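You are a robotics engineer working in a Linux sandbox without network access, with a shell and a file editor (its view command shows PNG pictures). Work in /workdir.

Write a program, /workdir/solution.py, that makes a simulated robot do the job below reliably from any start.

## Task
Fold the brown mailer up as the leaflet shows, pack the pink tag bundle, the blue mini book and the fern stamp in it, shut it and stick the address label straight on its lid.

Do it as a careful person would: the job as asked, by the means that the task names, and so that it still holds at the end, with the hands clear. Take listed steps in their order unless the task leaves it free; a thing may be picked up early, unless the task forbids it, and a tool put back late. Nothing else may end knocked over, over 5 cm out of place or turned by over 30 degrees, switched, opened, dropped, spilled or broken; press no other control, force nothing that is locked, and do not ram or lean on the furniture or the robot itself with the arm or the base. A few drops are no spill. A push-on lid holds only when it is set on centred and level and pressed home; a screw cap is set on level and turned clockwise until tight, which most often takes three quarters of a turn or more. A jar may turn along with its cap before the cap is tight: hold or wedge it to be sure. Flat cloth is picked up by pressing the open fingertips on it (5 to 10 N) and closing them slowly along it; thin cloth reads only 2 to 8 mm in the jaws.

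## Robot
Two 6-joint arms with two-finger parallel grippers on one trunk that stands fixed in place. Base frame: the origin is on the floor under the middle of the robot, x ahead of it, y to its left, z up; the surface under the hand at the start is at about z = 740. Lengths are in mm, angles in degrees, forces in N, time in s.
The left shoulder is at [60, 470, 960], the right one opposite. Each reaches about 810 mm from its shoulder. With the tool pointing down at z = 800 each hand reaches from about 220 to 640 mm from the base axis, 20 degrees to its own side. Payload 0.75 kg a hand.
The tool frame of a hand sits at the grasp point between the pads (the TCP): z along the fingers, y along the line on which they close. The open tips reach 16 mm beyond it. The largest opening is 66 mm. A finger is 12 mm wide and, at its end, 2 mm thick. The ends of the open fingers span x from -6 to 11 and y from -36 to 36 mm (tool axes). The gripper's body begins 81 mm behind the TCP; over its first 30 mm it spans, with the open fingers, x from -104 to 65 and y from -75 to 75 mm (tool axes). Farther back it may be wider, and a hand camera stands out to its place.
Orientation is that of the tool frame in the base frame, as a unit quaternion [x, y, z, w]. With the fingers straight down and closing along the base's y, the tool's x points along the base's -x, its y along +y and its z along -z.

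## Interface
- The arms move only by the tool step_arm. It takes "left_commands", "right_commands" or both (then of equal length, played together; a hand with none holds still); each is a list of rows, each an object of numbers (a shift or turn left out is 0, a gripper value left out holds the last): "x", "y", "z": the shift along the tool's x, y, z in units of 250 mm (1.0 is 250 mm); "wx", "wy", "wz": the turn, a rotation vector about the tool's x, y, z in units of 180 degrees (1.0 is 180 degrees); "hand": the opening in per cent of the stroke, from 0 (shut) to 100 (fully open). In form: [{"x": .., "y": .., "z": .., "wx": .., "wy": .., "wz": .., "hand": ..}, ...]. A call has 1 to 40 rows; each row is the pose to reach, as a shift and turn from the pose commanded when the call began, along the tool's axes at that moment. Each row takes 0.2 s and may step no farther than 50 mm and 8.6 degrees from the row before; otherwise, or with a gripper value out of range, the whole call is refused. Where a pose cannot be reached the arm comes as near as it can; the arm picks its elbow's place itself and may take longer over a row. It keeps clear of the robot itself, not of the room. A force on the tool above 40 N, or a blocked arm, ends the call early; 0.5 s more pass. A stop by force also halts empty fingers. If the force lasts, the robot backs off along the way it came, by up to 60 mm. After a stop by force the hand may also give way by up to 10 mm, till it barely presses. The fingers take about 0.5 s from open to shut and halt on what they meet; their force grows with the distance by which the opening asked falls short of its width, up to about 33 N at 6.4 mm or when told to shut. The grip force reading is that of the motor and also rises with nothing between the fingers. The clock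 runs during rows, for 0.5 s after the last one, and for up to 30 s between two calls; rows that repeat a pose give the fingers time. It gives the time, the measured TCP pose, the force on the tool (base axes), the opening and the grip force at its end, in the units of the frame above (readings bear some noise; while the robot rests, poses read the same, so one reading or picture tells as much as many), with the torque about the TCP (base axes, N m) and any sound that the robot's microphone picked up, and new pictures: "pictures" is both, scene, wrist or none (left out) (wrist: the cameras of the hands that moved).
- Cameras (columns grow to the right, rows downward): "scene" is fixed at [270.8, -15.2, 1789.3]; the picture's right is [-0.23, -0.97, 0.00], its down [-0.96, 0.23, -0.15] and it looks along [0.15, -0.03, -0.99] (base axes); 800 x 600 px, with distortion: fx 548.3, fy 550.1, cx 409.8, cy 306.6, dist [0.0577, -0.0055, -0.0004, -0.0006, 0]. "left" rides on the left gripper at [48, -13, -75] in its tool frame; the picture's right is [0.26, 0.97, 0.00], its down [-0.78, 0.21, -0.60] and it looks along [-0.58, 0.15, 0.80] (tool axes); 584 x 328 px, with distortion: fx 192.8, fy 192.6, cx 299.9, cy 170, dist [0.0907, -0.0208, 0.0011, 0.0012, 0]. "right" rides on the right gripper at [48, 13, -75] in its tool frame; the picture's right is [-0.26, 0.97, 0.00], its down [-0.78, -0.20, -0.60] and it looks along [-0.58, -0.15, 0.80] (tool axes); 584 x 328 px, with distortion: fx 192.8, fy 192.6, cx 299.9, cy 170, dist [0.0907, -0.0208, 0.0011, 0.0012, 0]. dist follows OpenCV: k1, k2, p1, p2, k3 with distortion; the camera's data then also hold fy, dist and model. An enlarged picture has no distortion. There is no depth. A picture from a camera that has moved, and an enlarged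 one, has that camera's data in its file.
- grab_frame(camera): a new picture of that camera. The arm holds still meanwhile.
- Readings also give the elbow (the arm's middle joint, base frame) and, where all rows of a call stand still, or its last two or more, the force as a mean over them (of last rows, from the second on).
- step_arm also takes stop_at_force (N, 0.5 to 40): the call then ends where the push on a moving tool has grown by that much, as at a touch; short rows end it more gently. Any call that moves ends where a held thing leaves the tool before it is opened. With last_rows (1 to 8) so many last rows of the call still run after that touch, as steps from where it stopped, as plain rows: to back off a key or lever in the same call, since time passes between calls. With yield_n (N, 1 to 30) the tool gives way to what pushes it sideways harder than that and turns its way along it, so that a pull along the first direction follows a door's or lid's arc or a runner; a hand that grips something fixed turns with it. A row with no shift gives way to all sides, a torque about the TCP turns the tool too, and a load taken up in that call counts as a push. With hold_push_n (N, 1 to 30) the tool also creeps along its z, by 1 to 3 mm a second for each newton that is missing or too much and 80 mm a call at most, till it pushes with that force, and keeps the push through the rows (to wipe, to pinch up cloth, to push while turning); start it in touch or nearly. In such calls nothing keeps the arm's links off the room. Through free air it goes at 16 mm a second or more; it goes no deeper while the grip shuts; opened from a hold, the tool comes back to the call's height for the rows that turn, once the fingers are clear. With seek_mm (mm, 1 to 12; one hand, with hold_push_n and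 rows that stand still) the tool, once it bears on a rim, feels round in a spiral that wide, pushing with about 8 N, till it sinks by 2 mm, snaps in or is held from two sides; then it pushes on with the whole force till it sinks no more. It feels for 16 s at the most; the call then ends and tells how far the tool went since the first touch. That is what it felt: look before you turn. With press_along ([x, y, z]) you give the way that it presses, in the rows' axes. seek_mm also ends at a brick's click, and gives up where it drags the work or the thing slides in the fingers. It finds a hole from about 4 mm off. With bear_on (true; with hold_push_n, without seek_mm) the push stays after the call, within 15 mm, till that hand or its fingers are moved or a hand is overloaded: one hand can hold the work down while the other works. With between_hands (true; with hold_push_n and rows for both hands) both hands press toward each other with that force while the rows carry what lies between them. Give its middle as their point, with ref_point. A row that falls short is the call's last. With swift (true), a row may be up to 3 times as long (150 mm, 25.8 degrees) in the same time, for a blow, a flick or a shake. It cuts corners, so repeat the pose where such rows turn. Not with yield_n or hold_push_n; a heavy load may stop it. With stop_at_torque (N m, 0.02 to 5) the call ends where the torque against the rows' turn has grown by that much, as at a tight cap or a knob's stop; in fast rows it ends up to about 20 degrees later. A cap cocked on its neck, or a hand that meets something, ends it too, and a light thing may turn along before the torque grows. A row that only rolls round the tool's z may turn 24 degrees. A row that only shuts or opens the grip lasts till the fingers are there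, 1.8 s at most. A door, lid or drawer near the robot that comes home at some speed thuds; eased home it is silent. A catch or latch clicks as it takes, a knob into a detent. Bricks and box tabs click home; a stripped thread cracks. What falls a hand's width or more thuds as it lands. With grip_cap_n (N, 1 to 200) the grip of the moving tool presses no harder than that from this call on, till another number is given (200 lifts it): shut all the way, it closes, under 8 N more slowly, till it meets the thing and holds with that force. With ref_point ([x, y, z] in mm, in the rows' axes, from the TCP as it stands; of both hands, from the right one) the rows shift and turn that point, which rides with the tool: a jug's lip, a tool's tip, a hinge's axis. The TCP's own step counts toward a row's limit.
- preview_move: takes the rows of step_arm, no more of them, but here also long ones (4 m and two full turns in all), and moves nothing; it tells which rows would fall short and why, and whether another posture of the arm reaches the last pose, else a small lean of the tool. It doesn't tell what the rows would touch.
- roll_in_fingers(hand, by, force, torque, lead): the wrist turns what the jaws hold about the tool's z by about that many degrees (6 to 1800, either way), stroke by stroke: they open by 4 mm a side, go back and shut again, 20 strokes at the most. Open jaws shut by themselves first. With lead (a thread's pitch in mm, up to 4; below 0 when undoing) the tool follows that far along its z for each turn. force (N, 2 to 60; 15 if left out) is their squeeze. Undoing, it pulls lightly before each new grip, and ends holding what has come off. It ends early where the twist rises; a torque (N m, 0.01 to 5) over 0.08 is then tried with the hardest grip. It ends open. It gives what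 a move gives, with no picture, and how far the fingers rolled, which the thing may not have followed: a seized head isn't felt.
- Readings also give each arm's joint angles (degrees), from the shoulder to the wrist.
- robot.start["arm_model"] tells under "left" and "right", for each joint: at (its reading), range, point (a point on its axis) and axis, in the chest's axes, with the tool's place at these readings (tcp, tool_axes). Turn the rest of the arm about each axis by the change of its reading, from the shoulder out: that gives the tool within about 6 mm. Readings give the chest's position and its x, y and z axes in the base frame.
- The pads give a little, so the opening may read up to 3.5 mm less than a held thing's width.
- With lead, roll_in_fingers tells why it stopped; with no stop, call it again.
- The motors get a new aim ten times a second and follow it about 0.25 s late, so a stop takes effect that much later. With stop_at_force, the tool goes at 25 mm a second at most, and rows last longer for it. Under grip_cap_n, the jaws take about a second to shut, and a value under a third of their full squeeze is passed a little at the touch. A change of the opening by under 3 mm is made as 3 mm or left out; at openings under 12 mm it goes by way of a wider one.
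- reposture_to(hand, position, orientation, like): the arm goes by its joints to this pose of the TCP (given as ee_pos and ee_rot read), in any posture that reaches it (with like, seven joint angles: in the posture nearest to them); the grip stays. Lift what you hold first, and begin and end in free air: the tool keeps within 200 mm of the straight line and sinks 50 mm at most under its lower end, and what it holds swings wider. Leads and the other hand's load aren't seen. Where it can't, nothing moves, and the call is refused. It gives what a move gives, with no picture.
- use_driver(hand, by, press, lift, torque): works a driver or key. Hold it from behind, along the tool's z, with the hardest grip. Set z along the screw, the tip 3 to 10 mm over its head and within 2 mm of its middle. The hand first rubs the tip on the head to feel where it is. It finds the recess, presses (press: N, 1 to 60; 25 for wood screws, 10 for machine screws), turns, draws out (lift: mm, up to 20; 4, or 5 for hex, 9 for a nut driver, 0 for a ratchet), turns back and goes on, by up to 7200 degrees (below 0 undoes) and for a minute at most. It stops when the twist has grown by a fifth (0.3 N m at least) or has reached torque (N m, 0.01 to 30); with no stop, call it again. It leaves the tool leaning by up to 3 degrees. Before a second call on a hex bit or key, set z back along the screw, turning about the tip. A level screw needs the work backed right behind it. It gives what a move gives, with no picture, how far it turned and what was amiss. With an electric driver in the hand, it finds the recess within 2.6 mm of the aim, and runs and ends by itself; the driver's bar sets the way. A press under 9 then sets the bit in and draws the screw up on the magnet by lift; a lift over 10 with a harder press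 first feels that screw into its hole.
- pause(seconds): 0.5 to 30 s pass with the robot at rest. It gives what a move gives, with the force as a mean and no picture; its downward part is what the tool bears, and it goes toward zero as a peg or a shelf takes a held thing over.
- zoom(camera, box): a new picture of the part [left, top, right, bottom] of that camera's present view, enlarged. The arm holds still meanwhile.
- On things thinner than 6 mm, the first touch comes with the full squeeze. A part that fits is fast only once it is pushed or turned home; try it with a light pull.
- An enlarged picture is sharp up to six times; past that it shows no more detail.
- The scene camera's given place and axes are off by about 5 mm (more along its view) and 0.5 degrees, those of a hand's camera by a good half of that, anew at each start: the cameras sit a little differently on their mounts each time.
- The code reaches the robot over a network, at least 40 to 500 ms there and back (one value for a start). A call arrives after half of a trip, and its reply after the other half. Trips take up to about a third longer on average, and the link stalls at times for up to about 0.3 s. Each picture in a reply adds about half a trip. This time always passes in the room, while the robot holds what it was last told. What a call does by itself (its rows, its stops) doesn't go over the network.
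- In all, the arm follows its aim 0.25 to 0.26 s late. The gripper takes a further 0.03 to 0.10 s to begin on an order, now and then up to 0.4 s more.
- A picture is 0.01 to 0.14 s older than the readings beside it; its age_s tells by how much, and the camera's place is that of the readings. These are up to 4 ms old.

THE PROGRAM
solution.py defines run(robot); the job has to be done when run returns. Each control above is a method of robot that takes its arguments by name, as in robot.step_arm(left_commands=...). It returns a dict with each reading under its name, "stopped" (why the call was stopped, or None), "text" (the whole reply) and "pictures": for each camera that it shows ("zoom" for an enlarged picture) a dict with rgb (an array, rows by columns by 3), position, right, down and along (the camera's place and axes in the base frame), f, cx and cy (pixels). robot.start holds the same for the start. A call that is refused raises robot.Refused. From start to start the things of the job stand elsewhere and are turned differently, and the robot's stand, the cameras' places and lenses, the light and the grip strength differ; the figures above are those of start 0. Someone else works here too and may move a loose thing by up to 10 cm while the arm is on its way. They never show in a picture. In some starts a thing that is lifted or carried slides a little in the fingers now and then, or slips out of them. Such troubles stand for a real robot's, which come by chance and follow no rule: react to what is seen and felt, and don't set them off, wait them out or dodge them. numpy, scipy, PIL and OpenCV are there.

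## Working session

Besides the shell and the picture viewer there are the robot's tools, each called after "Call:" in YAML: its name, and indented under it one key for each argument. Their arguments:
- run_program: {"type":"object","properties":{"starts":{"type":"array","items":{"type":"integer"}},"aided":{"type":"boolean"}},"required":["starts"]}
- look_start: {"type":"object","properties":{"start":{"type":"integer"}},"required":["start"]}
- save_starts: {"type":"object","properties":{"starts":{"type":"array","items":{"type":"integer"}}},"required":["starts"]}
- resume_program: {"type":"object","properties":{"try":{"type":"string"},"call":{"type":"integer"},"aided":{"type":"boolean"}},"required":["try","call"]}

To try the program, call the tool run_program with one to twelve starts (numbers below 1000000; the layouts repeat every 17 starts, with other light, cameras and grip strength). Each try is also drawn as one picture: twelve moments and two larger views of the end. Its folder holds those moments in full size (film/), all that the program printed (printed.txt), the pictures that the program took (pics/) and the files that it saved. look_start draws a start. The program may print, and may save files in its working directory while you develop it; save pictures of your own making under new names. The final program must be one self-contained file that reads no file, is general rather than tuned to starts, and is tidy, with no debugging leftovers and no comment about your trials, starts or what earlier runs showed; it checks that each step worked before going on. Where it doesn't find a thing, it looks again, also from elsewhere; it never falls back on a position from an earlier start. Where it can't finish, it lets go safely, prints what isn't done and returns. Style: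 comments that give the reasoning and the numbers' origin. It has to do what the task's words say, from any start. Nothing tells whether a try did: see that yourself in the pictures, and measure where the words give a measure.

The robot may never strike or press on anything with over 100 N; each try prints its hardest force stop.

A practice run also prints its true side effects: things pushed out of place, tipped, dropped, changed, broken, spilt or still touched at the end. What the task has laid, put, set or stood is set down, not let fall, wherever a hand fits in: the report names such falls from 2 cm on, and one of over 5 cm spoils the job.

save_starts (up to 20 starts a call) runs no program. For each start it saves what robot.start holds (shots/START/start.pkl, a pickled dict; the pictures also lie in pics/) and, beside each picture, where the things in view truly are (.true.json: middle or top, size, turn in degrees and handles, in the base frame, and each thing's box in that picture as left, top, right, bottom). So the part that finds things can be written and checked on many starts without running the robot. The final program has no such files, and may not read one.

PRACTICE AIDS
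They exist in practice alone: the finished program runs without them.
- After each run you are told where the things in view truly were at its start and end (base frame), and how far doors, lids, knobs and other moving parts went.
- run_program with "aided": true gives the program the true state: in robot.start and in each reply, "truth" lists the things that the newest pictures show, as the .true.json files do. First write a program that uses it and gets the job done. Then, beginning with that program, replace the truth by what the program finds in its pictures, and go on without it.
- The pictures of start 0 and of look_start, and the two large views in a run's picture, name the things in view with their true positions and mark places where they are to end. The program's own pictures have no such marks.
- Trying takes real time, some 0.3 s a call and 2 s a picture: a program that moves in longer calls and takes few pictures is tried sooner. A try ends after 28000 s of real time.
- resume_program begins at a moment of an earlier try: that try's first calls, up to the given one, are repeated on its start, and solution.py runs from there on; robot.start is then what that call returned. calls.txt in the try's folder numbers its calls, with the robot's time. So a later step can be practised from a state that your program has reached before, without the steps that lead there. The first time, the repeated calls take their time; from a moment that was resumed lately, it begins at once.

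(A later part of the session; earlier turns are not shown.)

Call:
run_program:
  starts: [112,113,114,115,116,117,118,119,120,121,128,145]
  aided: true

```text
start 112: the program ran to its end; ended at 1735 s after 954 calls; force stops 0; side effects: none; picture: runs/079_start112/film.png
truly, at the start (base frame, mm): brown mailer middle [306.0, 71.0, 741.0], turned -74.0 degrees; pink tag bundle middle [478.0, 359.0, 748.0], turned -87.0 degrees; brown mailer inside top [310.0, 72.0, 743.0], turned -74.0 degrees; blue mini book middle [577.0, 381.0, 748.0], turned -126.0 degrees; fern stamp middle [377.0, 342.0, 748.0], turned 160.0 degrees; address label middle [474.0, -335.0, 815.0], turned -61.0 degrees; brown mailer right outer wall middle [342.0, -54.0, 741.0], turned to 0.0 degrees (shut 90.0, open 0.0); brown mailer right wall top middle [353.0, -92.0, 741.0], turned to 0.0 degrees (shut 90.0, open 0.0); brown mailer right inner wall middle [364.0, -130.0, 741.0], turned to 0.0 degrees (shut 90.0, open 0.0); brown mailer right back ear middle [432.0, -15.0, 741.0], turned to 0.0 degrees (shut 90.0, open 0.0); brown mailer right front ear middle [246.0, -69.0, 741.0], turned to -0.0 degrees (shut 90.0, open 0.0); brown mailer back wall middle [401.0, 98.0, 741.0], turned to -0.0 degrees (shut 90.0, open 0.0); brown mailer front wall middle [212.0, 44.0, 741.0], turned to 0.0 degrees (shut 90.0, open 0.0); brown mailer left inner wall middle [248.0, 272.0, 741.0], turned to 0.0 degrees (shut 90.0, open 0.0); brown mailer left back ear middle [367.0, 211.0, 741.0], turned to 0.0 degrees (shut 90.0, open 0.0); brown mailer left wall top middle [259.0, 234.0, 741.0], turned to 0.0 degrees (shut 90.0, open 0.0)
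truly, at the end (base frame, mm): brown mailer middle [361.0, -21.0, 741.0], turned -88.0 degrees; pink tag bundle middle [365.0, -23.0, 751.0], turned -178.0 degrees; brown mailer inside top [365.0, -20.0, 743.0], turned -88.0 degrees; fern stamp middle [365.0, -20.0, 784.0], turned 3.0 degrees; address label middle [362.0, -39.0, 814.0], turned -88.0 degrees; brown mailer right wall top middle [364.0, -111.0, 815.0], turned to 81.1 degrees (shut 90.0, open 0.0); brown mailer left wall top middle [358.0, 69.0, 815.0], turned to 82.0 degrees (shut 90.0, open 0.0); label feeder middle [507.0, -316.0, 777.0], turned -61.0 degrees; brown mailer right front ear middle [330.0, -112.0, 777.0], turned to 89.6 degrees (shut 90.0, open 0.0); brown mailer right outer wall middle [365.0, -114.0, 778.0], turned to 89.7 degrees (shut 90.0, open 0.0); brown mailer left outer wall middle [358.0, 73.0, 778.0], turned to 89.7 degrees (shut 90.0, open 0.0); brown mailer right inner wall middle [364.0, -107.0, 780.0], turned to 98.2 degrees (shut 90.0, open 0.0); brown mailer left front ear middle [324.0, 68.0, 777.0], turned to 89.6 degrees (shut 90.0, open 0.0); brown mailer right lid wing middle [366.0, -98.0, 785.0], turned to 100.0 degrees (shut 90.0, open 0.0); brown mailer left inner wall middle [358.0, 66.0, 779.0], turned to 97.4 degrees (shut 90.0, open 0.0); brown mailer left lid wing middle [360.0, 57.0, 785.0], turned to 99.9 degrees (shut 90.0, open 0.0)
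truly, parts that move: brown mailer right outer wall turns from 90 (shut) to 0 (open) degrees: 0 at the start, -0.4 to 90.4 on the way, 89.7 at the end; brown mailer right wall top turns from 90 (shut) to 0 (open) degrees: 0 at the start, -0.8 to 98.2 on the way, 81.1 at the end; brown mailer right inner wall turns from 90 (shut) to 0 (open) degrees: 0 at the start, 0 to 106.2 on the way, 98.2 at the end; brown mailer right back ear turns from 90 (shut) to 0 (open) degrees: 0 at the start, -13.1 to 150.9 on the way, 89.6 at the end; brown mailer right front ear turns from 90 (shut) to 0 (open) degrees: -0 at the start, -42.4 to 143.5 on the way, 89.6 at the end; brown mailer back wall turns from 90 (shut) to 0 (open) degrees: -0 at the start, -0 to 148.1 on the way, 90.7 at the end; brown mailer front wall turns from 90 (shut) to 0 (open) degrees: 0 at the start, 0 to 150.5 on the way, 89.4 at the end; brown mailer left inner wall turns from 90 (shut) to 0 (open) degrees: 0 at the start, -0.1 to 110.4 on the way, 97.4 at the end

start 113: the program ran to its end; ended at 1650 s after 952 calls; force stops 0; side effects: none; picture: runs/079_start113/film.png
truly, at the start (base frame, mm): brown mailer middle [289.0, -8.0, 741.0], turned -91.0 degrees; pink tag bundle middle [397.0, 358.0, 748.0], turned -95.0 degrees; brown mailer inside top [293.0, -8.0, 743.0], turned -91.0 degrees; blue mini book middle [518.0, 405.0, 748.0], turned 115.0 degrees; fern stamp middle [317.0, 384.0, 748.0], turned 22.0 degrees; address label middle [415.0, -287.0, 815.0], turned -93.0 degrees; brown mailer front wall middle [191.0, -7.0, 741.0], turned to 0.0 degrees (shut 90.0, open 0.0); brown mailer back wall middle [387.0, -9.0, 741.0], turned to -0.0 degrees (shut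 90.0, open 0.0); brown mailer right outer wall middle [287.0, -138.0, 741.0], turned to 0.0 degrees (shut 90.0, open 0.0); brown mailer left outer wall middle [290.0, 122.0, 741.0], turned to 0.0 degrees (shut 90.0, open 0.0); brown mailer right front ear middle [191.0, -124.0, 741.0], turned to -0.0 degrees (shut 90.0, open 0.0); brown mailer right back ear middle [384.0, -126.0, 741.0], turned to 0.0 degrees (shut 90.0, open 0.0); brown mailer left front ear middle [193.0, 111.0, 741.0], turned to -0.0 degrees (shut 90.0, open 0.0); brown mailer left back ear middle [386.0, 109.0, 741.0], turned to 0.0 degrees (shut 90.0, open 0.0); brown mailer right wall top middle [287.0, -178.0, 741.0], turned to 0.0 degrees (shut 90.0, open 0.0); brown mailer left wall top middle [290.0, 162.0, 741.0], turned to 0.0 degrees (shut 90.0, open 0.0)
truly, at the end (base frame, mm): brown mailer middle [367.0, -20.0, 741.0], turned -90.0 degrees; pink tag bundle middle [369.0, -21.0, 751.0], turned -179.0 degrees; brown mailer inside top [371.0, -20.0, 743.0], turned -90.0 degrees; fern stamp middle [370.0, -20.0, 784.0], turned 1.0 degrees; address label middle [368.0, -40.0, 814.0], turned -90.0 degrees; label feeder middle [453.0, -289.0, 777.0], turned -93.0 degrees; brown mailer right wall top middle [368.0, -111.0, 815.0], turned to 81.0 degrees (shut 90.0, open 0.0); brown mailer left wall top middle [366.0, 70.0, 815.0], turned to 80.6 degrees (shut 90.0, open 0.0); brown mailer right front ear middle [333.0, -111.0, 777.0], turned to 89.6 degrees (shut 90.0, open 0.0); brown mailer right outer wall middle [368.0, -114.0, 778.0], turned to 89.7 degrees (shut 90.0, open 0.0); brown mailer left front ear middle [332.0, 70.0, 777.0], turned to 89.6 degrees (shut 90.0, open 0.0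); brown mailer left outer wall middle [366.0, 73.0, 778.0], turned to 89.7 degrees (shut 90.0, open 0.0); brown mailer right inner wall middle [367.0, -107.0, 780.0], turned to 98.4 degrees (shut 90.0, open 0.0); brown mailer left inner wall middle [366.0, 66.0, 780.0], turned to 98.7 degrees (shut 90.0, open 0.0); brown mailer right lid wing middle [369.0, -98.0, 785.0], turned to 100.0 degrees (shut 90.0, open 0.0); brown mailer left lid wing middle [368.0, 57.0, 785.0], turned to 100.2 degrees (shut 90.0, open 0.0)
truly, parts that move: brown mailer front wall turns from 90 (shut) to 0 (open) degrees: 0 at the start, 0 to 149.3 on the way, 89.4 at the end; brown mailer back wall turns from 90 (shut) to 0 (open) degrees: -0 at the start, -0 to 148.4 on the way, 90.7 at the end; brown mailer right outer wall turns from 90 (shut) to 0 (open) degrees: 0 at the start, -0.1 to 90.4 on the way, 89.7 at the end; brown mailer left outer wall turns from 90 (shut) to 0 (open) degrees: 0 at the start, -0.1 to 92.4 on the way, 89.7 at the end; brown mailer right front ear turns from 90 (shut) to 0 (open) degrees: -0 at the start, -37.5 to 146.2 on the way, 89.6 at the end; brown mailer right back ear turns from 90 (shut) to 0 (open) degrees: 0 at the start, -13.7 to 149.4 on the way, 89.6 at the end; brown mailer left front ear turns from 90 (shut) to 0 (open) degrees: -0 at the start, -37.5 to 144.6 on the way, 89.6 at the end; brown mailer left back ear turns from 90 (shut) to 0 (open) degrees: 0 at the start, -28.7 to 150.2 on the way, 89.6 at the end

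start 114: the program ran to its end; ended at 1847 s after 914 calls; force stops 0; side effects: none; picture: runs/079_start114/film.png
truly, at the start (base frame, mm): brown mailer middle [314.0, -55.0, 741.0], turned -83.0 degrees; pink tag bundle middle [429.0, 337.0, 748.0], turned -75.0 degrees; brown mailer inside top [318.0, -54.0, 743.0], turned -83.0 degrees; blue mini book middle [544.0, 279.0, 748.0], turned -156.0 degrees; fern stamp middle [301.0, 296.0, 748.0], turned 91.0 degrees; address label middle [360.0, -397.0, 815.0], turned -87.0 degrees; brown mailer left inner wall middle [287.0, 152.0, 741.0], turned to 0.0 degrees (shut 90.0, open 0.0); brown mailer left wall top middle [292.0, 113.0, 741.0], turned to 0.0 degrees (shut 90.0, open 0.0); brown mailer left back ear middle [394.0, 74.0, 741.0], turned to 0.0 degrees (shut 90.0, open 0.0); brown mailer left outer wall middle [297.0, 74.0, 741.0], turned to 0.0 degrees (shut 90.0, open 0.0); brown mailer left lid wing middle [493.0, 79.0, 741.0], turned to 0.0 degrees (shut 90.0, open 0.0); brown mailer front wall middle [217.0, -68.0, 741.0], turned to 0.0 degrees (shut 90.0, open 0.0); brown mailer left front ear middle [203.0, 49.0, 741.0], turned to -0.0 degrees (shut 90.0, open 0.0); brown mailer right front ear middle [233.0, -184.0, 741.0], turned to -0.0 degrees (shut 90.0, open 0.0); brown mailer right outer wall middle [331.0, -184.0, 741.0], turned to 0.0 degrees (shut 90.0, open 0.0); brown mailer back wall middle [411.0, -42.0, 741.0], turned to -0.0 degrees (shut 90.0, open 0.0)
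truly, at the end (base frame, mm): brown mailer middle [370.0, -28.0, 741.0], turned -90.0 degrees; pink tag bundle middle [374.0, -27.0, 751.0], turned 180.0 degrees; brown mailer inside top [374.0, -28.0, 743.0], turned -90.0 degrees; blue mini book middle [376.0, -27.0, 767.0], turned -180.0 degrees; fern stamp middle [374.0, -28.0, 784.0], turned 1.0 degrees; address label middle [370.0, -47.0, 814.0], turned -91.0 degrees; label feeder middle [398.0, -395.0, 777.0], turned -87.0 degrees; brown mailer right wall top middle [370.0, -118.0, 815.0], turned to 82.8 degrees (shut 90.0, open 0.0); brown mailer left wall top middle [370.0, 63.0, 815.0], turned to 80.7 degrees (shut 90.0, open 0.0); brown mailer right front ear middle [336.0, -118.0, 777.0], turned to 89.6 degrees (shut 90.0, open 0.0); brown mailer right outer wall middle [370.0, -121.0, 778.0], turned to 89.7 degrees (shut 90.0, open 0.0); brown mailer right inner wall middle [370.0, -114.0, 779.0], turned to 96.6 degrees (shut 90.0, open 0.0); brown mailer left front ear middle [336.0, 63.0, 777.0], turned to 89.6 degrees (shut 90.0, open 0.0); brown mailer right lid wing middle [372.0, -105.0, 785.0], turned to 100.6 degrees (shut 90.0, open 0.0); brown mailer left outer wall middle [370.0, 66.0, 778.0], turned to 89.7 degrees (shut 90.0, open 0.0); brown mailer right back ear middle [403.0, -118.0, 776.0], turned to 89.6 degrees (shut 90.0, open 0.0)
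truly, parts that move: brown mailer left inner wall turns from 90 (shut) to 0 (open) degrees: 0 at the start, -0.1 to 109 on the way, 98.6 at the end; brown mailer left wall top turns from 90 (shut) to 0 (open) degrees: 0 at the start, -1 to 93 on the way, 80.7 at the end; brown mailer left back ear turns from 90 (shut) to 0 (open) degrees: 0 at the start, -13.7 to 149.4 on the way, 89.6 at the end; brown mailer left outer wall turns from 90 (shut) to 0 (open) degrees: 0 at the start, 0 to 92.3 on the way, 89.7 at the end; brown mailer left lid wing turns from 90 (shut) to 0 (open) degrees: 0 at the start, -9.9 to 172 on the way, 100.6 at the end; brown mailer front wall turns from 90 (shut) to 0 (open) degrees: 0 at the start, 0 to 151.1 on the way, 89.4 at the end; brown mailer left front ear turns from 90 (shut) to 0 (open) degrees: -0 at the start, -44.7 to 147.4 on the way, 89.6 at the end; brown mailer right front ear turns from 90 (shut) to 0 (open) degrees: -0 at the start, -44.7 to 140.7 on the way, 89.6 at the end

start 115: the program ran to its end; ended at 1808 s after 1038 calls; force stops 0; side effects: none; picture: runs/079_start115/film.png
truly, at the start (base frame, mm): brown mailer middle [314.0, -11.0, 741.0], turned -112.0 degrees; pink tag bundle middle [476.0, 330.0, 748.0], turned -91.0 degrees; brown mailer inside top [317.0, -13.0, 743.0], turned -112.0 degrees; blue mini book middle [546.0, 354.0, 748.0], turned -86.0 degrees; fern stamp middle [371.0, 286.0, 748.0], turned -13.0 degrees; address label middle [408.0, -386.0, 815.0], turned -73.0 degrees; brown mailer back wall middle [405.0, -48.0, 741.0], turned to -0.0 degrees (shut 90.0, open 0.0); brown mailer right back ear middle [360.0, -157.0, 741.0], turned to 0.0 degrees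 (shut 90.0, open 0.0); brown mailer right outer wall middle [265.0, -132.0, 741.0], turned to 0.0 degrees (shut 90.0, open 0.0); brown mailer front wall middle [223.0, 25.0, 741.0], turned to 0.0 degrees (shut 90.0, open 0.0); brown mailer left back ear middle [447.0, 62.0, 741.0], turned to 0.0 degrees (shut 90.0, open 0.0); brown mailer lid middle [494.0, -84.0, 741.0], turned to -0.0 degrees (shut 90.0, open 0.0); brown mailer left outer wall middle [362.0, 109.0, 741.0], turned to 0.0 degrees (shut 90.0, open 0.0); brown mailer right wall top middle [250.0, -169.0, 741.0], turned to 0.0 degrees (shut 90.0, open 0.0); brown mailer right front ear middle [180.0, -84.0, 741.0], turned to -0.0 degrees (shut 90.0, open 0.0); brown mailer right lid wing middle [453.0, -185.0, 741.0], turned to 0.0 degrees (shut 90.0, open 0.0)
truly, at the end (base frame, mm): brown mailer middle [363.0, -20.0, 741.0], turned -89.0 degrees; brown mailer inside top [367.0, -20.0, 743.0], turned -89.0 degrees; blue mini book middle [362.0, -19.0, 767.0], turned -179.0 degrees; fern stamp middle [373.0, -19.0, 784.0], turned -178.0 degrees; address label middle [362.0, -42.0, 814.0], turned -89.0 degrees; label feeder middle [445.0, -374.0, 777.0], turned -73.0 degrees; brown mailer right wall top middle [365.0, -110.0, 815.0], turned to 80.5 degrees (shut 90.0, open 0.0); brown mailer left wall top middle [362.0, 70.0, 815.0], turned to 81.5 degrees (shut 90.0, open 0.0); brown mailer right front ear middle [330.0, -111.0, 777.0], turned to 89.6 degrees (shut 90.0, open 0.0); brown mailer right outer wall middle [365.0, -114.0, 778.0], turned to 89.7 degrees (shut 90.0, open 0.0); brown mailer left outer wall middle [362.0, 73.0, 778.0], turned to 89.7 degrees (shut 90.0, open 0.0); brown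 mailer left front ear middle [328.0, 69.0, 777.0], turned to 89.6 degrees (shut 90.0, open 0.0); brown mailer right inner wall middle [365.0, -107.0, 780.0], turned to 98.9 degrees (shut 90.0, open 0.0); brown mailer left inner wall middle [362.0, 66.0, 780.0], turned to 97.9 degrees (shut 90.0, open 0.0); brown mailer right lid wing middle [366.0, -97.0, 785.0], turned to 100.1 degrees (shut 90.0, open 0.0); brown mailer left lid wing middle [364.0, 57.0, 785.0], turned to 100.4 degrees (shut 90.0, open 0.0)
truly, parts that move: brown mailer back wall turns from 90 (shut) to 0 (open) degrees: -0 at the start, -0 to 148 on the way, 90.7 at the end; brown mailer right back ear turns from 90 (shut) to 0 (open) degrees: 0 at the start, -27.8 to 151.5 on the way, 89.6 at the end; brown mailer right outer wall turns from 90 (shut) to 0 (open) degrees: 0 at the start, -1.1 to 90.4 on the way, 89.7 at the end; brown mailer front wall turns from 90 (shut) to 0 (open) degrees: 0 at the start, 0 to 147.5 on the way, 89.4 at the end; brown mailer left back ear turns from 90 (shut) to 0 (open) degrees: 0 at the start, -13.1 to 149.2 on the way, 89.6 at the end; brown mailer lid turns from 90 (shut) to 0 (open) degrees: -0 at the start, -3.6 to 91.5 on the way, 91.5 at the end; brown mailer left outer wall turns from 90 (shut) to 0 (open) degrees: 0 at the start, -0.1 to 93.7 on the way, 89.7 at the end; brown mailer right wall top turns from 90 (shut) to 0 (open) degrees: 0 at the start, -1 to 98.2 on the way, 80.5 at the end

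start 116: the program ran to its end; ended at 1682 s after 943 calls; force stops 0; side effects: none; picture: runs/079_start116/film.png
truly, at the start (base frame, mm): brown mailer middle [291.0, -12.0, 741.0], turned -109.0 degrees; pink tag bundle middle [418.0, 371.0, 748.0], turned 78.0 degrees; brown mailer inside top [295.0, -13.0, 743.0], turned -109.0 degrees; blue mini book middle [528.0, 382.0, 748.0], turned -106.0 degrees; fern stamp middle [305.0, 393.0, 748.0], turned 147.0 degrees; address label middle [356.0, -355.0, 815.0], turned -91.0 degrees; brown mailer back wall middle [383.0, -44.0, 741.0], turned to -0.0 degrees (shut 90.0, open 0.0); brown mailer right back ear middle [343.0, -155.0, 741.0], turned to 0.0 degrees (shut 90.0, open 0.0); brown mailer right outer wall middle [248.0, -135.0, 741.0], turned to 0.0 degrees (shut 90.0, open 0.0); brown mailer lid middle [474.0, -76.0, 741.0], turned to -0.0 degrees (shut 90.0, open 0.0); brown mailer right lid wing middle [439.0, -179.0, 741.0], turned to 0.0 degrees (shut 90.0, open 0.0); brown mailer right wall top middle [235.0, -173.0, 741.0], turned to 0.0 degrees (shut 90.0, open 0.0); brown mailer left back ear middle [421.0, 67.0, 741.0], turned to 0.0 degrees (shut 90.0, open 0.0); brown mailer front wall middle [198.0, 20.0, 741.0], turned to 0.0 degrees (shut 90.0, open 0.0); brown mailer left outer wall middle [333.0, 111.0, 741.0], turned to 0.0 degrees (shut 90.0, open 0.0); brown mailer right front ear middle [161.0, -92.0, 741.0], turned to -0.0 degrees (shut 90.0, open 0.0)
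truly, at the end (base frame, mm): brown mailer middle [363.0, -16.0, 741.0], turned -88.0 degrees; pink tag bundle middle [366.0, -14.0, 751.0], turned 2.0 degrees; brown mailer inside top [367.0, -16.0, 743.0], turned -88.0 degrees; blue mini book middle [365.0, -16.0, 767.0], turned -178.0 degrees; fern stamp middle [363.0, -15.0, 784.0], turned 2.0 degrees; address label middle [363.0, -37.0, 814.0], turned -89.0 degrees; label feeder middle [394.0, -356.0, 777.0], turned -91.0 degrees; brown mailer right wall top middle [365.0, -106.0, 815.0], turned to 81.0 degrees (shut 90.0, open 0.0); brown mailer left wall top middle [360.0, 74.0, 815.0], turned to 80.1 degrees (shut 90.0, open 0.0); brown mailer right front ear middle [331.0, -107.0, 777.0], turned to 89.6 degrees (shut 90.0, open 0.0); brown mailer right outer wall middle [366.0, -109.0, 778.0], turned to 89.7 degrees (shut 90.0, open 0.0); brown mailer right inner wall middle [365.0, -102.0, 780.0], turned to 98.3 degrees (shut 90.0, open 0.0); brown mailer left outer wall middle [360.0, 78.0, 778.0], turned to 89.7 degrees (shut 90.0, open 0.0); brown mailer left front ear middle [326.0, 73.0, 777.0], turned to 89.6 degrees (shut 90.0, open 0.0); brown mailer right lid wing middle [367.0, -93.0, 785.0], turned to 100.1 degrees (shut 90.0, open 0.0); brown mailer left inner wall middle [360.0, 70.0, 780.0], turned to 99.3 degrees (shut 90.0, open 0.0)
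truly, parts that move: brown mailer back wall turns from 90 (shut) to 0 (open) degrees: -0 at the start, -0 to 149.2 on the way, 90.7 at the end; brown mailer right back ear turns from 90 (shut) to 0 (open) degrees: 0 at the start, -15.3 to 150.3 on the way, 89.6 at the end; brown mailer right outer wall turns from 90 (shut) to 0 (open) degrees: 0 at the start, -0.5 to 90.4 on the way, 89.7 at the end; brown mailer lid turns from 90 (shut) to 0 (open) degrees: -0 at the start, -2.5 to 91.5 on the way, 91.5 at the end; brown mailer right lid wing turns from 90 (shut) to 0 (open) degrees: 0 at the start, -0.2 to 172 on the way, 100.1 at the end; brown mailer right wall top turns from 90 (shut) to 0 (open) degrees: 0 at the start, -0.6 to 98.3 on the way, 81 at the end; brown mailer left back ear turns from 90 (shut) to 0 (open) degrees: 0 at the start, -32.2 to 150.2 on the way, 89.6 at the end; brown mailer front wall turns from 90 (shut) to 0 (open) degrees: 0 at the start, 0 to 148.9 on the way, 89.4 at the end

start 117: the program ran to its end; ended at 1981 s after 955 calls; force stops 0; side effects: none; picture: runs/079_start117/film.png
truly, at the start (base frame, mm): brown mailer middle [310.0, 61.0, 741.0], turned -79.0 degrees; pink tag bundle middle [501.0, 339.0, 748.0], turned -115.0 degrees; brown mailer inside top [314.0, 62.0, 743.0], turned -79.0 degrees; blue mini book middle [600.0, 365.0, 748.0], turned 80.0 degrees; fern stamp middle [373.0, 380.0, 748.0], turned -32.0 degrees; address label middle [467.0, -340.0, 815.0], turned -101.0 degrees; brown mailer front wall middle [214.0, 43.0, 741.0], turned to 0.0 degrees (shut 90.0, open 0.0); brown mailer right outer wall middle [334.0, -66.0, 741.0], turned to 0.0 degrees (shut 90.0,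 open 0.0); brown mailer right front ear middle [237.0, -72.0, 741.0], turned to -0.0 degrees (shut 90.0, open 0.0); brown mailer right wall top middle [342.0, -105.0, 741.0], turned to 0.0 degrees (shut 90.0, open 0.0); brown mailer left back ear middle [383.0, 195.0, 741.0], turned to 0.0 degrees (shut 90.0, open 0.0); brown mailer back wall middle [406.0, 80.0, 741.0], turned to -0.0 degrees (shut 90.0, open 0.0); brown mailer left lid wing middle [481.0, 205.0, 741.0], turned to 0.0 degrees (shut 90.0, open 0.0); brown mailer right back ear middle [427.0, -36.0, 741.0], turned to 0.0 degrees (shut 90.0, open 0.0); brown mailer left inner wall middle [271.0, 267.0, 741.0], turned to 0.0 degrees (shut 90.0, open 0.0); brown mailer right inner wall middle [349.0, -144.0, 741.0], turned to 0.0 degrees (shut 90.0, open 0.0)
truly, at the end (base frame, mm): brown mailer middle [376.0, -26.0, 741.0], turned -90.0 degrees; pink tag bundle middle [381.0, -27.0, 751.0], turned -180.0 degrees; brown mailer inside top [380.0, -26.0, 743.0], turned -90.0 degrees; fern stamp middle [380.0, -25.0, 784.0], turned 180.0 degrees; address label middle [377.0, -46.0, 815.0], turned -91.0 degrees; brown mailer left wall top middle [377.0, 64.0, 815.0], turned to 80.8 degrees (shut 90.0, open 0.0); brown mailer right wall top middle [376.0, -116.0, 815.0], turned to 81.3 degrees (shut 90.0, open 0.0); label feeder middle [505.0, -347.0, 777.0], turned -101.0 degrees; brown mailer right front ear middle [342.0, -116.0, 777.0], turned to 89.6 degrees (shut 90.0, open 0.0); brown mailer right outer wall middle [376.0, -119.0, 778.0], turned to 89.7 degrees (shut 90.0, open 0.0); brown mailer left front ear middle [342.0, 64.0, 777.0], turned to 89.6 degrees (shut 90.0, open 0.0); brown mailer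 left outer wall middle [377.0, 68.0, 778.0], turned to 89.7 degrees (shut 90.0, open 0.0); brown mailer right inner wall middle [376.0, -112.0, 780.0], turned to 98.1 degrees (shut 90.0, open 0.0); brown mailer left inner wall middle [377.0, 61.0, 780.0], turned to 98.5 degrees (shut 90.0, open 0.0); brown mailer right lid wing middle [378.0, -103.0, 785.0], turned to 100.9 degrees (shut 90.0, open 0.0); brown mailer left lid wing middle [378.0, 51.0, 785.0], turned to 100.7 degrees (shut 90.0, open 0.0)
truly, parts that move: brown mailer front wall turns from 90 (shut) to 0 (open) degrees: 0 at the start, 0 to 149.5 on the way, 89.4 at the end; brown mailer right outer wall turns from 90 (shut) to 0 (open) degrees: 0 at the start, -0.7 to 90.7 on the way, 89.7 at the end; brown mailer right front ear turns from 90 (shut) to 0 (open) degrees: -0 at the start, -38.2 to 147.2 on the way, 89.6 at the end; brown mailer right wall top turns from 90 (shut) to 0 (open) degrees: 0 at the start, -0.6 to 98.3 on the way, 81.3 at the end; brown mailer left back ear turns from 90 (shut) to 0 (open) degrees: 0 at the start, -43.2 to 152 on the way, 89.6 at the end; brown mailer back wall turns from 90 (shut) to 0 (open) degrees: -0 at the start, -0 to 151.9 on the way, 90.7 at the end; brown mailer left lid wing turns from 90 (shut) to 0 (open) degrees: 0 at the start, -10.4 to 172 on the way, 100.7 at the end; brown mailer right back ear turns from 90 (shut) to 0 (open) degrees: 0 at the start, -21.4 to 148.6 on the way, 89.6 at the end

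start 118: the program ran to its end; ended at 1864 s after 1004 calls; force stops 0; side effects: none; picture: runs/079_start118/film.png
truly, at the start (base frame, mm): brown mailer middle [332.0, -29.0, 741.0], turned -87.0 degrees; pink tag bundle middle [447.0, 400.0, 748.0], turned -108.0 degrees; brown mailer inside top [336.0, -29.0, 743.0], turned -87.0 degrees; blue mini book middle [540.0, 340.0, 748.0], turned 75.0 degrees; fern stamp middle [297.0, 290.0, 748.0], turned -36.0 degrees; address label middle [380.0, -379.0, 815.0], turned -65.0 degrees; brown mailer front wall middle [234.0, -35.0, 741.0], turned to 0.0 degrees (shut 90.0, open 0.0); brown mailer right front ear middle [242.0, -152.0, 741.0], turned to -0.0 degrees (shut 90.0, open 0.0); brown mailer right outer wall middle [339.0, -159.0, 741.0], turned to 0.0 degrees (shut 90.0, open 0.0); brown mailer left front ear middle [228.0, 83.0, 741.0], turned to -0.0 degrees (shut 90.0, open 0.0); brown mailer back wall middle [430.0, -23.0, 741.0], turned to -0.0 degrees (shut 90.0, open 0.0); brown mailer left outer wall middle [324.0, 101.0, 741.0], turned to 0.0 degrees (shut 90.0, open 0.0); brown mailer right wall top middle [342.0, -199.0, 741.0], turned to 0.0 degrees (shut 90.0, open 0.0); brown mailer right back ear middle [435.0, -141.0, 741.0], turned to 0.0 degrees (shut 90.0, open 0.0); brown mailer left wall top middle [322.0, 141.0, 741.0], turned to 0.0 degrees (shut 90.0, open 0.0); brown mailer left back ear middle [421.0, 94.0, 741.0], turned to 0.0 degrees (shut 90.0, open 0.0)
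truly, at the end (base frame, mm): brown mailer middle [373.0, -30.0, 741.0], turned -92.0 degrees; pink tag bundle middle [378.0, -34.0, 751.0], turned 178.0 degrees; brown mailer inside top [377.0, -30.0, 743.0], turned -92.0 degrees; blue mini book middle [377.0, -30.0, 767.0], turned -2.0 degrees; fern stamp middle [376.0, -31.0, 784.0], turned 178.0 degrees; address label middle [373.0, -48.0, 814.0], turned -91.0 degrees; label feeder middle [414.0, -363.0, 777.0], turned -65.0 degrees; brown mailer right wall top middle [370.0, -120.0, 815.0], turned to 81.8 degrees (shut 90.0, open 0.0); brown mailer left wall top middle [376.0, 60.0, 815.0], turned to 81.1 degrees (shut 90.0, open 0.0); brown mailer right front ear middle [336.0, -119.0, 777.0], turned to 89.6 degrees (shut 90.0, open 0.0); brown mailer right outer wall middle [370.0, -124.0, 778.0], turned to 89.7 degrees (shut 90.0, open 0.0); brown mailer right inner wall middle [370.0, -117.0, 780.0], turned to 97.6 degrees (shut 90.0, open 0.0); brown mailer right lid wing middle [372.0, -107.0, 785.0], turned to 100.8 degrees (shut 90.0, open 0.0); brown mailer left front ear middle [342.0, 61.0, 777.0], turned to 89.6 degrees (shut 90.0, open 0.0); brown mailer left outer wall middle [377.0, 63.0, 778.0], turned to 89.7 degrees (shut 90.0, open 0.0); brown mailer right back ear middle [403.0, -121.0, 776.0], turned to 89.6 degrees (shut 90.0, open 0.0)
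truly, parts that move: brown mailer front wall turns from 90 (shut) to 0 (open) degrees: 0 at the start, 0 to 151.2 on the way, 89.4 at the end; brown mailer right front ear turns from 90 (shut) to 0 (open) degrees: -0 at the start, -45 to 145.6 on the way, 89.6 at the end; brown mailer right outer wall turns from 90 (shut) to 0 (open) degrees: 0 at the start, -1.1 to 90.6 on the way, 89.7 at the end; brown mailer left front ear turns from 90 (shut) to 0 (open) degrees: -0 at the start, -45 to 143.7 on the way, 89.6 at the end; brown mailer back wall turns from 90 (shut) to 0 (open) degrees: -0 at the start, -0 to 152 on the way, 90.7 at the end; brown mailer left outer wall turns from 90 (shut) to 0 (open) degrees: 0 at the start, -0.1 to 92.2 on the way, 89.7 at the end; brown mailer right wall top turns from 90 (shut) to 0 (open) degrees: 0 at the start, -1.7 to 98.3 on the way, 81.8 at the end; brown mailer right back ear turns from 90 (shut) to 0 (open) degrees: 0 at the start, -43.2 to 149.1 on the way, 89.6 at the end

start 119: the program ran to its end; ended at 1791 s after 958 calls; force stops 0; side effects: none; picture: runs/079_start119/film.png
truly, at the start (base frame, mm): brown mailer middle [313.0, -26.0, 741.0], turned -113.0 degrees; pink tag bundle middle [476.0, 286.0, 748.0], turned -85.0 degrees; brown mailer inside top [317.0, -27.0, 743.0], turned -113.0 degrees; blue mini book middle [567.0, 329.0, 748.0], turned -153.0 degrees; fern stamp middle [393.0, 274.0, 748.0], turned 42.0 degrees; address label middle [495.0, -375.0, 815.0], turned -71.0 degrees; brown mailer left inner wall middle [394.0, 167.0, 741.0], turned to 0.0 degrees (shut 90.0, open 0.0); brown mailer right outer wall middle [263.0, -146.0, 741.0], turned to 0.0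 degrees (shut 90.0, open 0.0); brown mailer right front ear middle [179.0, -97.0, 741.0], turned to -0.0 degrees (shut 90.0, open 0.0); brown mailer right wall top middle [248.0, -183.0, 741.0], turned to 0.0 degrees (shut 90.0, open 0.0); brown mailer front wall middle [223.0, 12.0, 741.0], turned to 0.0 degrees (shut 90.0, open 0.0); brown mailer right back ear middle [357.0, -172.0, 741.0], turned to 0.0 degrees (shut 90.0, open 0.0); brown mailer back wall middle [404.0, -64.0, 741.0], turned to -0.0 degrees (shut 90.0, open 0.0); brown mailer left wall top middle [379.0, 131.0, 741.0], turned to 0.0 degrees (shut 90.0, open 0.0); brown mailer right inner wall middle [233.0, -219.0, 741.0], turned to 0.0 degrees (shut 90.0, open 0.0); brown mailer left outer wall middle [364.0, 94.0, 741.0], turned to 0.0 degrees (shut 90.0, open 0.0)
truly, at the end (base frame, mm): brown mailer middle [363.0, -30.0, 741.0], turned -89.0 degrees; brown mailer inside top [367.0, -30.0, 743.0], turned -89.0 degrees; blue mini book middle [364.0, -28.0, 767.0], turned -179.0 degrees; fern stamp middle [367.0, -27.0, 784.0], turned 1.0 degrees; address label middle [362.0, -50.0, 814.0], turned -89.0 degrees; brown mailer right wall top middle [365.0, -120.0, 815.0], turned to 80.9 degrees (shut 90.0, open 0.0); brown mailer left wall top middle [361.0, 60.0, 815.0], turned to 81.6 degrees (shut 90.0, open 0.0); brown mailer right front ear middle [330.0, -120.0, 777.0], turned to 89.6 degrees (shut 90.0, open 0.0); brown mailer right outer wall middle [365.0, -123.0, 778.0], turned to 89.7 degrees (shut 90.0, open 0.0); label feeder middle [530.0, -362.0, 777.0], turned -71.0 degrees; brown mailer right inner wall middle [365.0, -116.0, 780.0], turned to 98.5 degrees (shut 90.0, open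 0.0); brown mailer right lid wing middle [366.0, -107.0, 785.0], turned to 100.4 degrees (shut 90.0, open 0.0); brown mailer left outer wall middle [361.0, 64.0, 778.0], turned to 89.7 degrees (shut 90.0, open 0.0); brown mailer left front ear middle [327.0, 60.0, 777.0], turned to 89.6 degrees (shut 90.0, open 0.0); brown mailer right back ear middle [398.0, -119.0, 776.0], turned to 89.6 degrees (shut 90.0, open 0.0); brown mailer left inner wall middle [361.0, 57.0, 780.0], turned to 97.8 degrees (shut 90.0, open 0.0)
truly, parts that move: brown mailer left inner wall turns from 90 (shut) to 0 (open) degrees: 0 at the start, 0 to 109.3 on the way, 97.8 at the end; brown mailer right outer wall turns from 90 (shut) to 0 (open) degrees: 0 at the start, -0.2 to 90.4 on the way, 89.7 at the end; brown mailer right front ear turns from 90 (shut) to 0 (open) degrees: -0 at the start, -40.5 to 144.7 on the way, 89.6 at the end; brown mailer right wall top turns from 90 (shut) to 0 (open) degrees: 0 at the start, -1.2 to 98.2 on the way, 80.9 at the end; brown mailer front wall turns from 90 (shut) to 0 (open) degrees: 0 at the start, 0 to 150.1 on the way, 89.4 at the end; brown mailer right back ear turns from 90 (shut) to 0 (open) degrees: 0 at the start, -44.9 to 149.7 on the way, 89.6 at the end; brown mailer back wall turns from 90 (shut) to 0 (open) degrees: -0 at the start, -0 to 152.4 on the way, 90.7 at the end; brown mailer left wall top turns from 90 (shut) to 0 (open) degrees: 0 at the start, -1.2 to 96.4 on the way, 81.6 at the end

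start 120: the program ran to its end; ended at 2057 s after 982 calls; force stops 0; side effects: none; picture: runs/079_start120/film.png
truly, at the start (base frame, mm): brown mailer middle [297.0, 7.0, 741.0], turned -95.0 degrees; pink tag bundle middle [409.0, 372.0, 748.0], turned -71.0 degrees; brown mailer inside top [301.0, 7.0, 743.0], turned -95.0 degrees; blue mini book middle [505.0, 379.0, 748.0], turned -99.0 degrees; fern stamp middle [319.0, 349.0, 748.0], turned -8.0 degrees; address label middle [422.0, -306.0, 815.0], turned -98.0 degrees; brown mailer back wall middle [395.0, -2.0, 741.0], turned to -0.0 degrees (shut 90.0, open 0.0); brown mailer right back ear middle [382.0, -119.0, 741.0], turned to 0.0 degrees (shut 90.0, open 0.0); brown mailer right outer wall middle [285.0, -122.0, 741.0], turned to 0.0 degrees (shut 90.0, open 0.0); brown mailer lid middle [491.0, -12.0, 741.0], turned to -0.0 degrees (shut 90.0, open 0.0); brown mailer right wall top middle [281.0, -162.0, 741.0], turned to 0.0 degrees (shut 90.0, open 0.0); brown mailer left back ear middle [405.0, 115.0, 741.0], turned to 0.0 degrees (shut 90.0, open 0.0); brown mailer left inner wall middle [317.0, 215.0, 741.0], turned to 0.0 degrees (shut 90.0, open 0.0); brown mailer right lid wing middle [480.0, -120.0, 741.0], turned to 0.0 degrees (shut 90.0, open 0.0); brown mailer front wall middle [200.0, 16.0, 741.0], turned to 0.0 degrees (shut 90.0, open 0.0); brown mailer left outer wall middle [310.0, 136.0, 741.0], turned to 0.0 degrees (shut 90.0, open 0.0)
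truly, at the end (base frame, mm): brown mailer middle [364.0, -19.0, 741.0], turned -89.0 degrees; pink tag bundle middle [372.0, -20.0, 751.0], turned -178.0 degrees; brown mailer inside top [368.0, -19.0, 743.0], turned -89.0 degrees; blue mini book middle [368.0, -22.0, 767.0], turned -179.0 degrees; fern stamp middle [376.0, -23.0, 784.0], turned -178.0 degrees; address label middle [366.0, -40.0, 814.0], turned -89.0 degrees; label feeder middle [459.0, -311.0, 777.0], turned -98.0 degrees; brown mailer right wall top middle [366.0, -110.0, 815.0], turned to 82.4 degrees (shut 90.0, open 0.0); brown mailer left wall top middle [362.0, 71.0, 815.0], turned to 81.7 degrees (shut 90.0, open 0.0); brown mailer right front ear middle [332.0, -110.0, 777.0], turned to 89.6 degrees (shut 90.0, open 0.0); brown mailer right outer wall middle [366.0, -113.0, 778.0], turned to 89.7 degrees (shut 90.0, open 0.0); brown mailer right inner wall middle [366.0, -106.0, 779.0], turned to 97.0 degrees (shut 90.0, open 0.0); brown mailer right lid wing middle [368.0, -96.0, 785.0], turned to 100.7 degrees (shut 90.0, open 0.0); brown mailer left outer wall middle [362.0, 74.0, 778.0], turned to 89.7 degrees (shut 90.0, open 0.0); brown mailer left front ear middle [328.0, 70.0, 777.0], turned to 89.6 degrees (shut 90.0, open 0.0); brown mailer right back ear middle [400.0, -109.0, 776.0], turned to 89.6 degrees (shut 90.0, open 0.0)
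truly, parts that move: brown mailer back wall turns from 90 (shut) to 0 (open) degrees: -0 at the start, -0 to 154.4 on the way, 90.7 at the end; brown mailer right back ear turns from 90 (shut) to 0 (open) degrees: 0 at the start, -28.8 to 153.2 on the way, 89.6 at the end; brown mailer right outer wall turns from 90 (shut) to 0 (open) degrees: 0 at the start, -0.9 to 90.4 on the way, 89.7 at the end; brown mailer lid turns from 90 (shut) to 0 (open) degrees: -0 at the start, -3.5 to 91.5 on the way, 91.5 at the end; brown mailer right wall top turns from 90 (shut) to 0 (open) degrees: 0 at the start, -1.2 to 98.3 on the way, 82.4 at the end; brown mailer left back ear turns from 90 (shut) to 0 (open) degrees: 0 at the start, -49.7 to 151.2 on the way, 89.6 at the end; brown mailer left inner wall turns from 90 (shut) to 0 (open) degrees: 0 at the start, -0.1 to 109.1 on the way, 97.7 at the end; brown mailer right lid wing turns from 90 (shut) to 0 (open) degrees: 0 at the start, -0.2 to 172 on the way, 100.7 at the end

start 121: the program ran to its end; ended at 1858 s after 1051 calls; force stops 1, the hardest at 40 N; side effects: none; picture: runs/079_start121/film.png
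truly, at the start (base frame, mm): brown mailer middle [288.0, 17.0, 741.0], turned -87.0 degrees; pink tag bundle middle [434.0, 333.0, 748.0], turned -90.0 degrees; brown mailer inside top [292.0, 17.0, 743.0], turned -87.0 degrees; blue mini book middle [545.0, 329.0, 748.0], turned 68.0 degrees; fern stamp middle [336.0, 392.0, 748.0], turned -90.0 degrees; address label middle [378.0, -333.0, 815.0], turned -109.0 degrees; brown mailer left inner wall middle [277.0, 225.0, 741.0], turned to 0.0 degrees (shut 90.0, open 0.0); brown mailer front wall middle [191.0, 11.0, 741.0], turned to 0.0 degrees (shut 90.0, open 0.0); brown mailer left wall top middle [279.0, 186.0, 741.0], turned to 0.0 degrees (shut 90.0, open 0.0); brown mailer right outer wall middle [295.0, -113.0, 741.0], turned to 0.0 degrees (shut 90.0, open 0.0); brown mailer back wall middle [386.0, 22.0, 741.0], turned to -0.0 degrees (shut 90.0, open 0.0); brown mailer right front ear middle [198.0, -106.0, 741.0], turned to -0.0 degrees (shut 90.0, open 0.0); brown mailer left outer wall middle [281.0, 146.0, 741.0], turned to 0.0 degrees (shut 90.0, open 0.0); brown mailer right back ear middle [391.0, -96.0, 741.0], turned to 0.0 degrees (shut 90.0, open 0.0); brown mailer left back ear middle [379.0, 139.0, 741.0], turned to 0.0 degrees (shut 90.0, open 0.0); brown mailer right wall top middle [297.0, -153.0, 741.0], turned to 0.0 degrees (shut 90.0, open 0.0)
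truly, at the end (base frame, mm): brown mailer middle [365.0, -27.0, 741.0], turned -90.0 degrees; pink tag bundle middle [369.0, -24.0, 751.0], turned -180.0 degrees; brown mailer inside top [369.0, -27.0, 743.0], turned -90.0 degrees; blue mini book middle [367.0, -26.0, 767.0], turned 1.0 degrees; fern stamp middle [370.0, -25.0, 784.0], turned -180.0 degrees; address label middle [364.0, -49.0, 814.0], turned -90.0 degrees; label feeder middle [414.0, -345.0, 777.0], turned -109.0 degrees; brown mailer right wall top middle [365.0, -117.0, 815.0], turned to 81.3 degrees (shut 90.0, open 0.0); brown mailer left wall top middle [365.0, 63.0, 815.0], turned to 80.0 degrees (shut 90.0, open 0.0); brown mailer right front ear middle [330.0, -117.0, 777.0], turned to 89.6 degrees (shut 90.0, open 0.0); brown mailer right outer wall middle [365.0, -120.0, 778.0], turned to 89.7 degrees (shut 90.0, open 0.0); brown mailer right inner wall middle [365.0, -113.0, 780.0], turned to 98.1 degrees (shut 90.0, open 0.0); brown mailer right lid wing middle [366.0, -104.0, 785.0], turned to 100.6 degrees (shut 90.0, open 0.0); brown mailer left outer wall middle [365.0, 67.0, 778.0], turned to 89.7 degrees (shut 90.0, open 0.0); brown mailer left front ear middle [331.0, 63.0, 777.0], turned to 89.6 degrees (shut 90.0, open 0.0); brown mailer right back ear middle [398.0, -117.0, 776.0], turned to 89.6 degrees (shut 90.0, open 0.0)
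truly, parts that move: brown mailer left inner wall turns from 90 (shut) to 0 (open) degrees: 0 at the start, -0.1 to 109.5 on the way, 99.4 at the end; brown mailer front wall turns from 90 (shut) to 0 (open) degrees: 0 at the start, 0 to 154.7 on the way, 89.4 at the end; brown mailer left wall top turns from 90 (shut) to 0 (open) degrees: 0 at the start, -1.1 to 94.2 on the way, 80 at the end; brown mailer right outer wall turns from 90 (shut) to 0 (open) degrees: 0 at the start, -0.2 to 90.4 on the way, 89.7 at the end; brown mailer back wall turns from 90 (shut) to 0 (open) degrees: -0 at the start, -0 to 149.7 on the way, 90.7 at the end; brown mailer right front ear turns from 90 (shut) to 0 (open) degrees: -0 at the start, -57.1 to 146.2 on the way, 89.6 at the end; brown mailer left outer wall turns from 90 (shut) to 0 (open) degrees: 0 at the start, 0 to 93.2 on the way, 89.7 at the end; brown mailer right back ear turns from 90 (shut) to 0 (open) degrees: 0 at the start, -16.6 to 148.9 on the way, 89.6 at the end

start 128: the program ran to its end; ended at 1796 s after 960 calls; force stops 0; side effects: none; picture: runs/079_start128/film.png
truly, at the start (base frame, mm): brown mailer middle [366.0, -118.0, 741.0], turned -114.0 degrees; pink tag bundle middle [452.0, 308.0, 748.0], turned 137.0 degrees; brown mailer inside top [369.0, -120.0, 743.0], turned -114.0 degrees; blue mini book middle [579.0, 289.0, 748.0], turned 81.0 degrees; fern stamp middle [362.0, 216.0, 748.0], turned 84.0 degrees; address label middle [424.0, -454.0, 815.0], turned -60.0 degrees; brown mailer left inner wall middle [450.0, 73.0, 741.0], turned to 0.0 degrees (shut 90.0, open 0.0); brown mailer right outer wall middle [313.0, -237.0, 741.0], turned to 0.0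 degrees (shut 90.0, open 0.0); brown mailer right back ear middle [407.0, -265.0, 741.0], turned to 0.0 degrees (shut 90.0, open 0.0); brown mailer back wall middle [455.0, -158.0, 741.0], turned to -0.0 degrees (shut 90.0, open 0.0); brown mailer left wall top middle [434.0, 37.0, 741.0], turned to 0.0 degrees (shut 90.0, open 0.0); brown mailer right wall top middle [297.0, -274.0, 741.0], turned to 0.0 degrees (shut 90.0, open 0.0); brown mailer left front ear middle [324.0, 28.0, 741.0], turned to -0.0 degrees (shut 90.0, open 0.0); brown mailer right inner wall middle [281.0, -310.0, 741.0], turned to 0.0 degrees (shut 90.0, open 0.0); brown mailer right front ear middle [230.0, -187.0, 741.0], turned to -0.0 degrees (shut 90.0, open 0.0); brown mailer left outer wall middle [418.0, 1.0, 741.0], turned to 0.0 degrees (shut 90.0, open 0.0)
truly, at the end (base frame, mm): brown mailer middle [379.0, -22.0, 741.0], turned -89.0 degrees; pink tag bundle middle [383.0, -22.0, 751.0], turned 1.0 degrees; brown mailer inside top [383.0, -22.0, 743.0], turned -89.0 degrees; blue mini book middle [382.0, -22.0, 767.0], turned 1.0 degrees; fern stamp middle [382.0, -22.0, 784.0], turned 2.0 degrees; address label middle [379.0, -43.0, 814.0], turned -88.0 degrees; label feeder middle [457.0, -435.0, 777.0], turned -60.0 degrees; brown mailer right wall top middle [381.0, -113.0, 815.0], turned to 80.7 degrees (shut 90.0, open 0.0); brown mailer left wall top middle [377.0, 68.0, 815.0], turned to 81.1 degrees (shut 90.0, open 0.0); brown mailer right front ear middle [347.0, -113.0, 777.0], turned to 89.6 degrees (shut 90.0, open 0.0); brown mailer right outer wall middle [382.0, -116.0, 778.0], turned to 89.7 degrees (shut 90.0, open 0.0); brown mailer left outer wall middle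 [377.0, 71.0, 778.0], turned to 89.7 degrees (shut 90.0, open 0.0); brown mailer left front ear middle [343.0, 67.0, 777.0], turned to 89.6 degrees (shut 90.0, open 0.0); brown mailer right inner wall middle [381.0, -109.0, 780.0], turned to 98.7 degrees (shut 90.0, open 0.0); brown mailer left inner wall middle [377.0, 64.0, 780.0], turned to 98.2 degrees (shut 90.0, open 0.0); brown mailer right lid wing middle [383.0, -99.0, 785.0], turned to 100.3 degrees (shut 90.0, open 0.0)
truly, parts that move: brown mailer left inner wall turns from 90 (shut) to 0 (open) degrees: 0 at the start, 0 to 109.9 on the way, 98.2 at the end; brown mailer right outer wall turns from 90 (shut) to 0 (open) degrees: 0 at the start, 0 to 90.7 on the way, 89.7 at the end; brown mailer right back ear turns from 90 (shut) to 0 (open) degrees: 0 at the start, -28.4 to 151.7 on the way, 89.6 at the end; brown mailer back wall turns from 90 (shut) to 0 (open) degrees: -0 at the start, -0 to 148.3 on the way, 90.7 at the end; brown mailer left wall top turns from 90 (shut) to 0 (open) degrees: 0 at the start, -0.6 to 93.4 on the way, 81.1 at the end; brown mailer right wall top turns from 90 (shut) to 0 (open) degrees: 0 at the start, -0.9 to 98.3 on the way, 80.7 at the end; brown mailer left front ear turns from 90 (shut) to 0 (open) degrees: -0 at the start, -25.8 to 144.8 on the way, 89.6 at the end; brown mailer right inner wall turns from 90 (shut) to 0 (open) degrees: 0 at the start, 0 to 105 on the way, 98.7 at the end

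start 145: the program ran to its end; ended at 1792 s after 984 calls; force stops 0; side effects: none; picture: runs/079_start145/film.png
truly, at the start (base frame, mm): brown mailer middle [366.0, -118.0, 741.0], turned -114.0 degrees; pink tag bundle middle [452.0, 308.0, 748.0], turned 137.0 degrees; brown mailer inside top [369.0, -120.0, 743.0], turned -114.0 degrees; blue mini book middle [579.0, 289.0, 748.0], turned 81.0 degrees; fern stamp middle [362.0, 216.0, 748.0], turned 84.0 degrees; address label middle [424.0, -454.0, 815.0], turned -60.0 degrees; brown mailer left front ear middle [324.0, 28.0, 741.0], turned to -0.0 degrees (shut 90.0, open 0.0); brown mailer left inner wall middle [450.0, 73.0, 741.0], turned to 0.0 degrees (shut 90.0, open 0.0); brown mailer front wall middle [276.0, -79.0, 741.0], turned to 0.0 degrees (shut 90.0, open 0.0); brown mailer left wall top middle [434.0, 37.0, 741.0], turned to 0.0 degrees (shut 90.0, open 0.0); brown mailer right front ear middle [230.0, -187.0, 741.0], turned to -0.0 degrees (shut 90.0, open 0.0); brown mailer left outer wall middle [418.0, 1.0, 741.0], turned to 0.0 degrees (shut 90.0, open 0.0); brown mailer right outer wall middle [313.0, -237.0, 741.0], turned to 0.0 degrees (shut 90.0, open 0.0); brown mailer right wall top middle [297.0, -274.0, 741.0], turned to 0.0 degrees (shut 90.0, open 0.0); brown mailer right inner wall middle [281.0, -310.0, 741.0], turned to 0.0 degrees (shut 90.0, open 0.0); brown mailer back wall middle [455.0, -158.0, 741.0], turned to -0.0 degrees (shut 90.0, open 0.0)
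truly, at the end (base frame, mm): brown mailer middle [382.0, -18.0, 741.0], turned -90.0 degrees; pink tag bundle middle [387.0, -21.0, 751.0], turned -1.0 degrees; brown mailer inside top [386.0, -18.0, 743.0], turned -90.0 degrees; blue mini book middle [386.0, -20.0, 767.0], turned 0.0 degrees; fern stamp middle [384.0, -20.0, 784.0], turned 0.0 degrees; address label middle [380.0, -40.0, 814.0], turned -91.0 degrees; label feeder middle [457.0, -435.0, 777.0], turned -60.0 degrees; brown mailer right wall top middle [381.0, -108.0, 815.0], turned to 80.9 degrees (shut 90.0, open 0.0); brown mailer left wall top middle [382.0, 72.0, 815.0], turned to 80.8 degrees (shut 90.0, open 0.0); brown mailer right front ear middle [347.0, -108.0, 777.0], turned to 89.6 degrees (shut 90.0, open 0.0); brown mailer right outer wall middle [381.0, -112.0, 778.0], turned to 89.7 degrees (shut 90.0, open 0.0); brown mailer left front ear middle [348.0, 72.0, 777.0], turned to 89.6 degrees (shut 90.0, open 0.0); brown mailer left outer wall middle [382.0, 75.0, 778.0], turned to 89.7 degrees (shut 90.0, open 0.0); brown mailer right inner wall middle [381.0, -104.0, 780.0], turned to 98.5 degrees (shut 90.0, open 0.0); brown mailer left inner wall middle [382.0, 68.0, 780.0], turned to 98.6 degrees (shut 90.0, open 0.0); brown mailer right lid wing middle [383.0, -95.0, 785.0], turned to 100.1 degrees (shut 90.0, open 0.0)
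truly, parts that move: brown mailer left front ear turns from 90 (shut) to 0 (open) degrees: -0 at the start, -19.3 to 147.2 on the way, 89.6 at the end; brown mailer left inner wall turns from 90 (shut) to 0 (open) degrees: 0 at the start, 0 to 109.4 on the way, 98.6 at the end; brown mailer front wall turns from 90 (shut) to 0 (open) degrees: 0 at the start, 0 to 143.8 on the way, 89.4 at the end; brown mailer left wall top turns from 90 (shut) to 0 (open) degrees: 0 at the start, -0.2 to 96.3 on the way, 80.8 at the end; brown mailer right front ear turns from 90 (shut) to 0 (open) degrees: -0 at the start, -19.3 to 142 on the way, 89.6 at the end; brown mailer left outer wall turns from 90 (shut) to 0 (open) degrees: 0 at the start, -1 to 91.4 on the way, 89.7 at the end; brown mailer right outer wall turns from 90 (shut) to 0 (open) degrees: 0 at the start, 0 to 90.6 on the way, 89.7 at the end; brown mailer right wall top turns from 90 (shut) to 0 (open) degrees: 0 at the start, -0.3 to 98.1 on the way, 80.9 at the end
```

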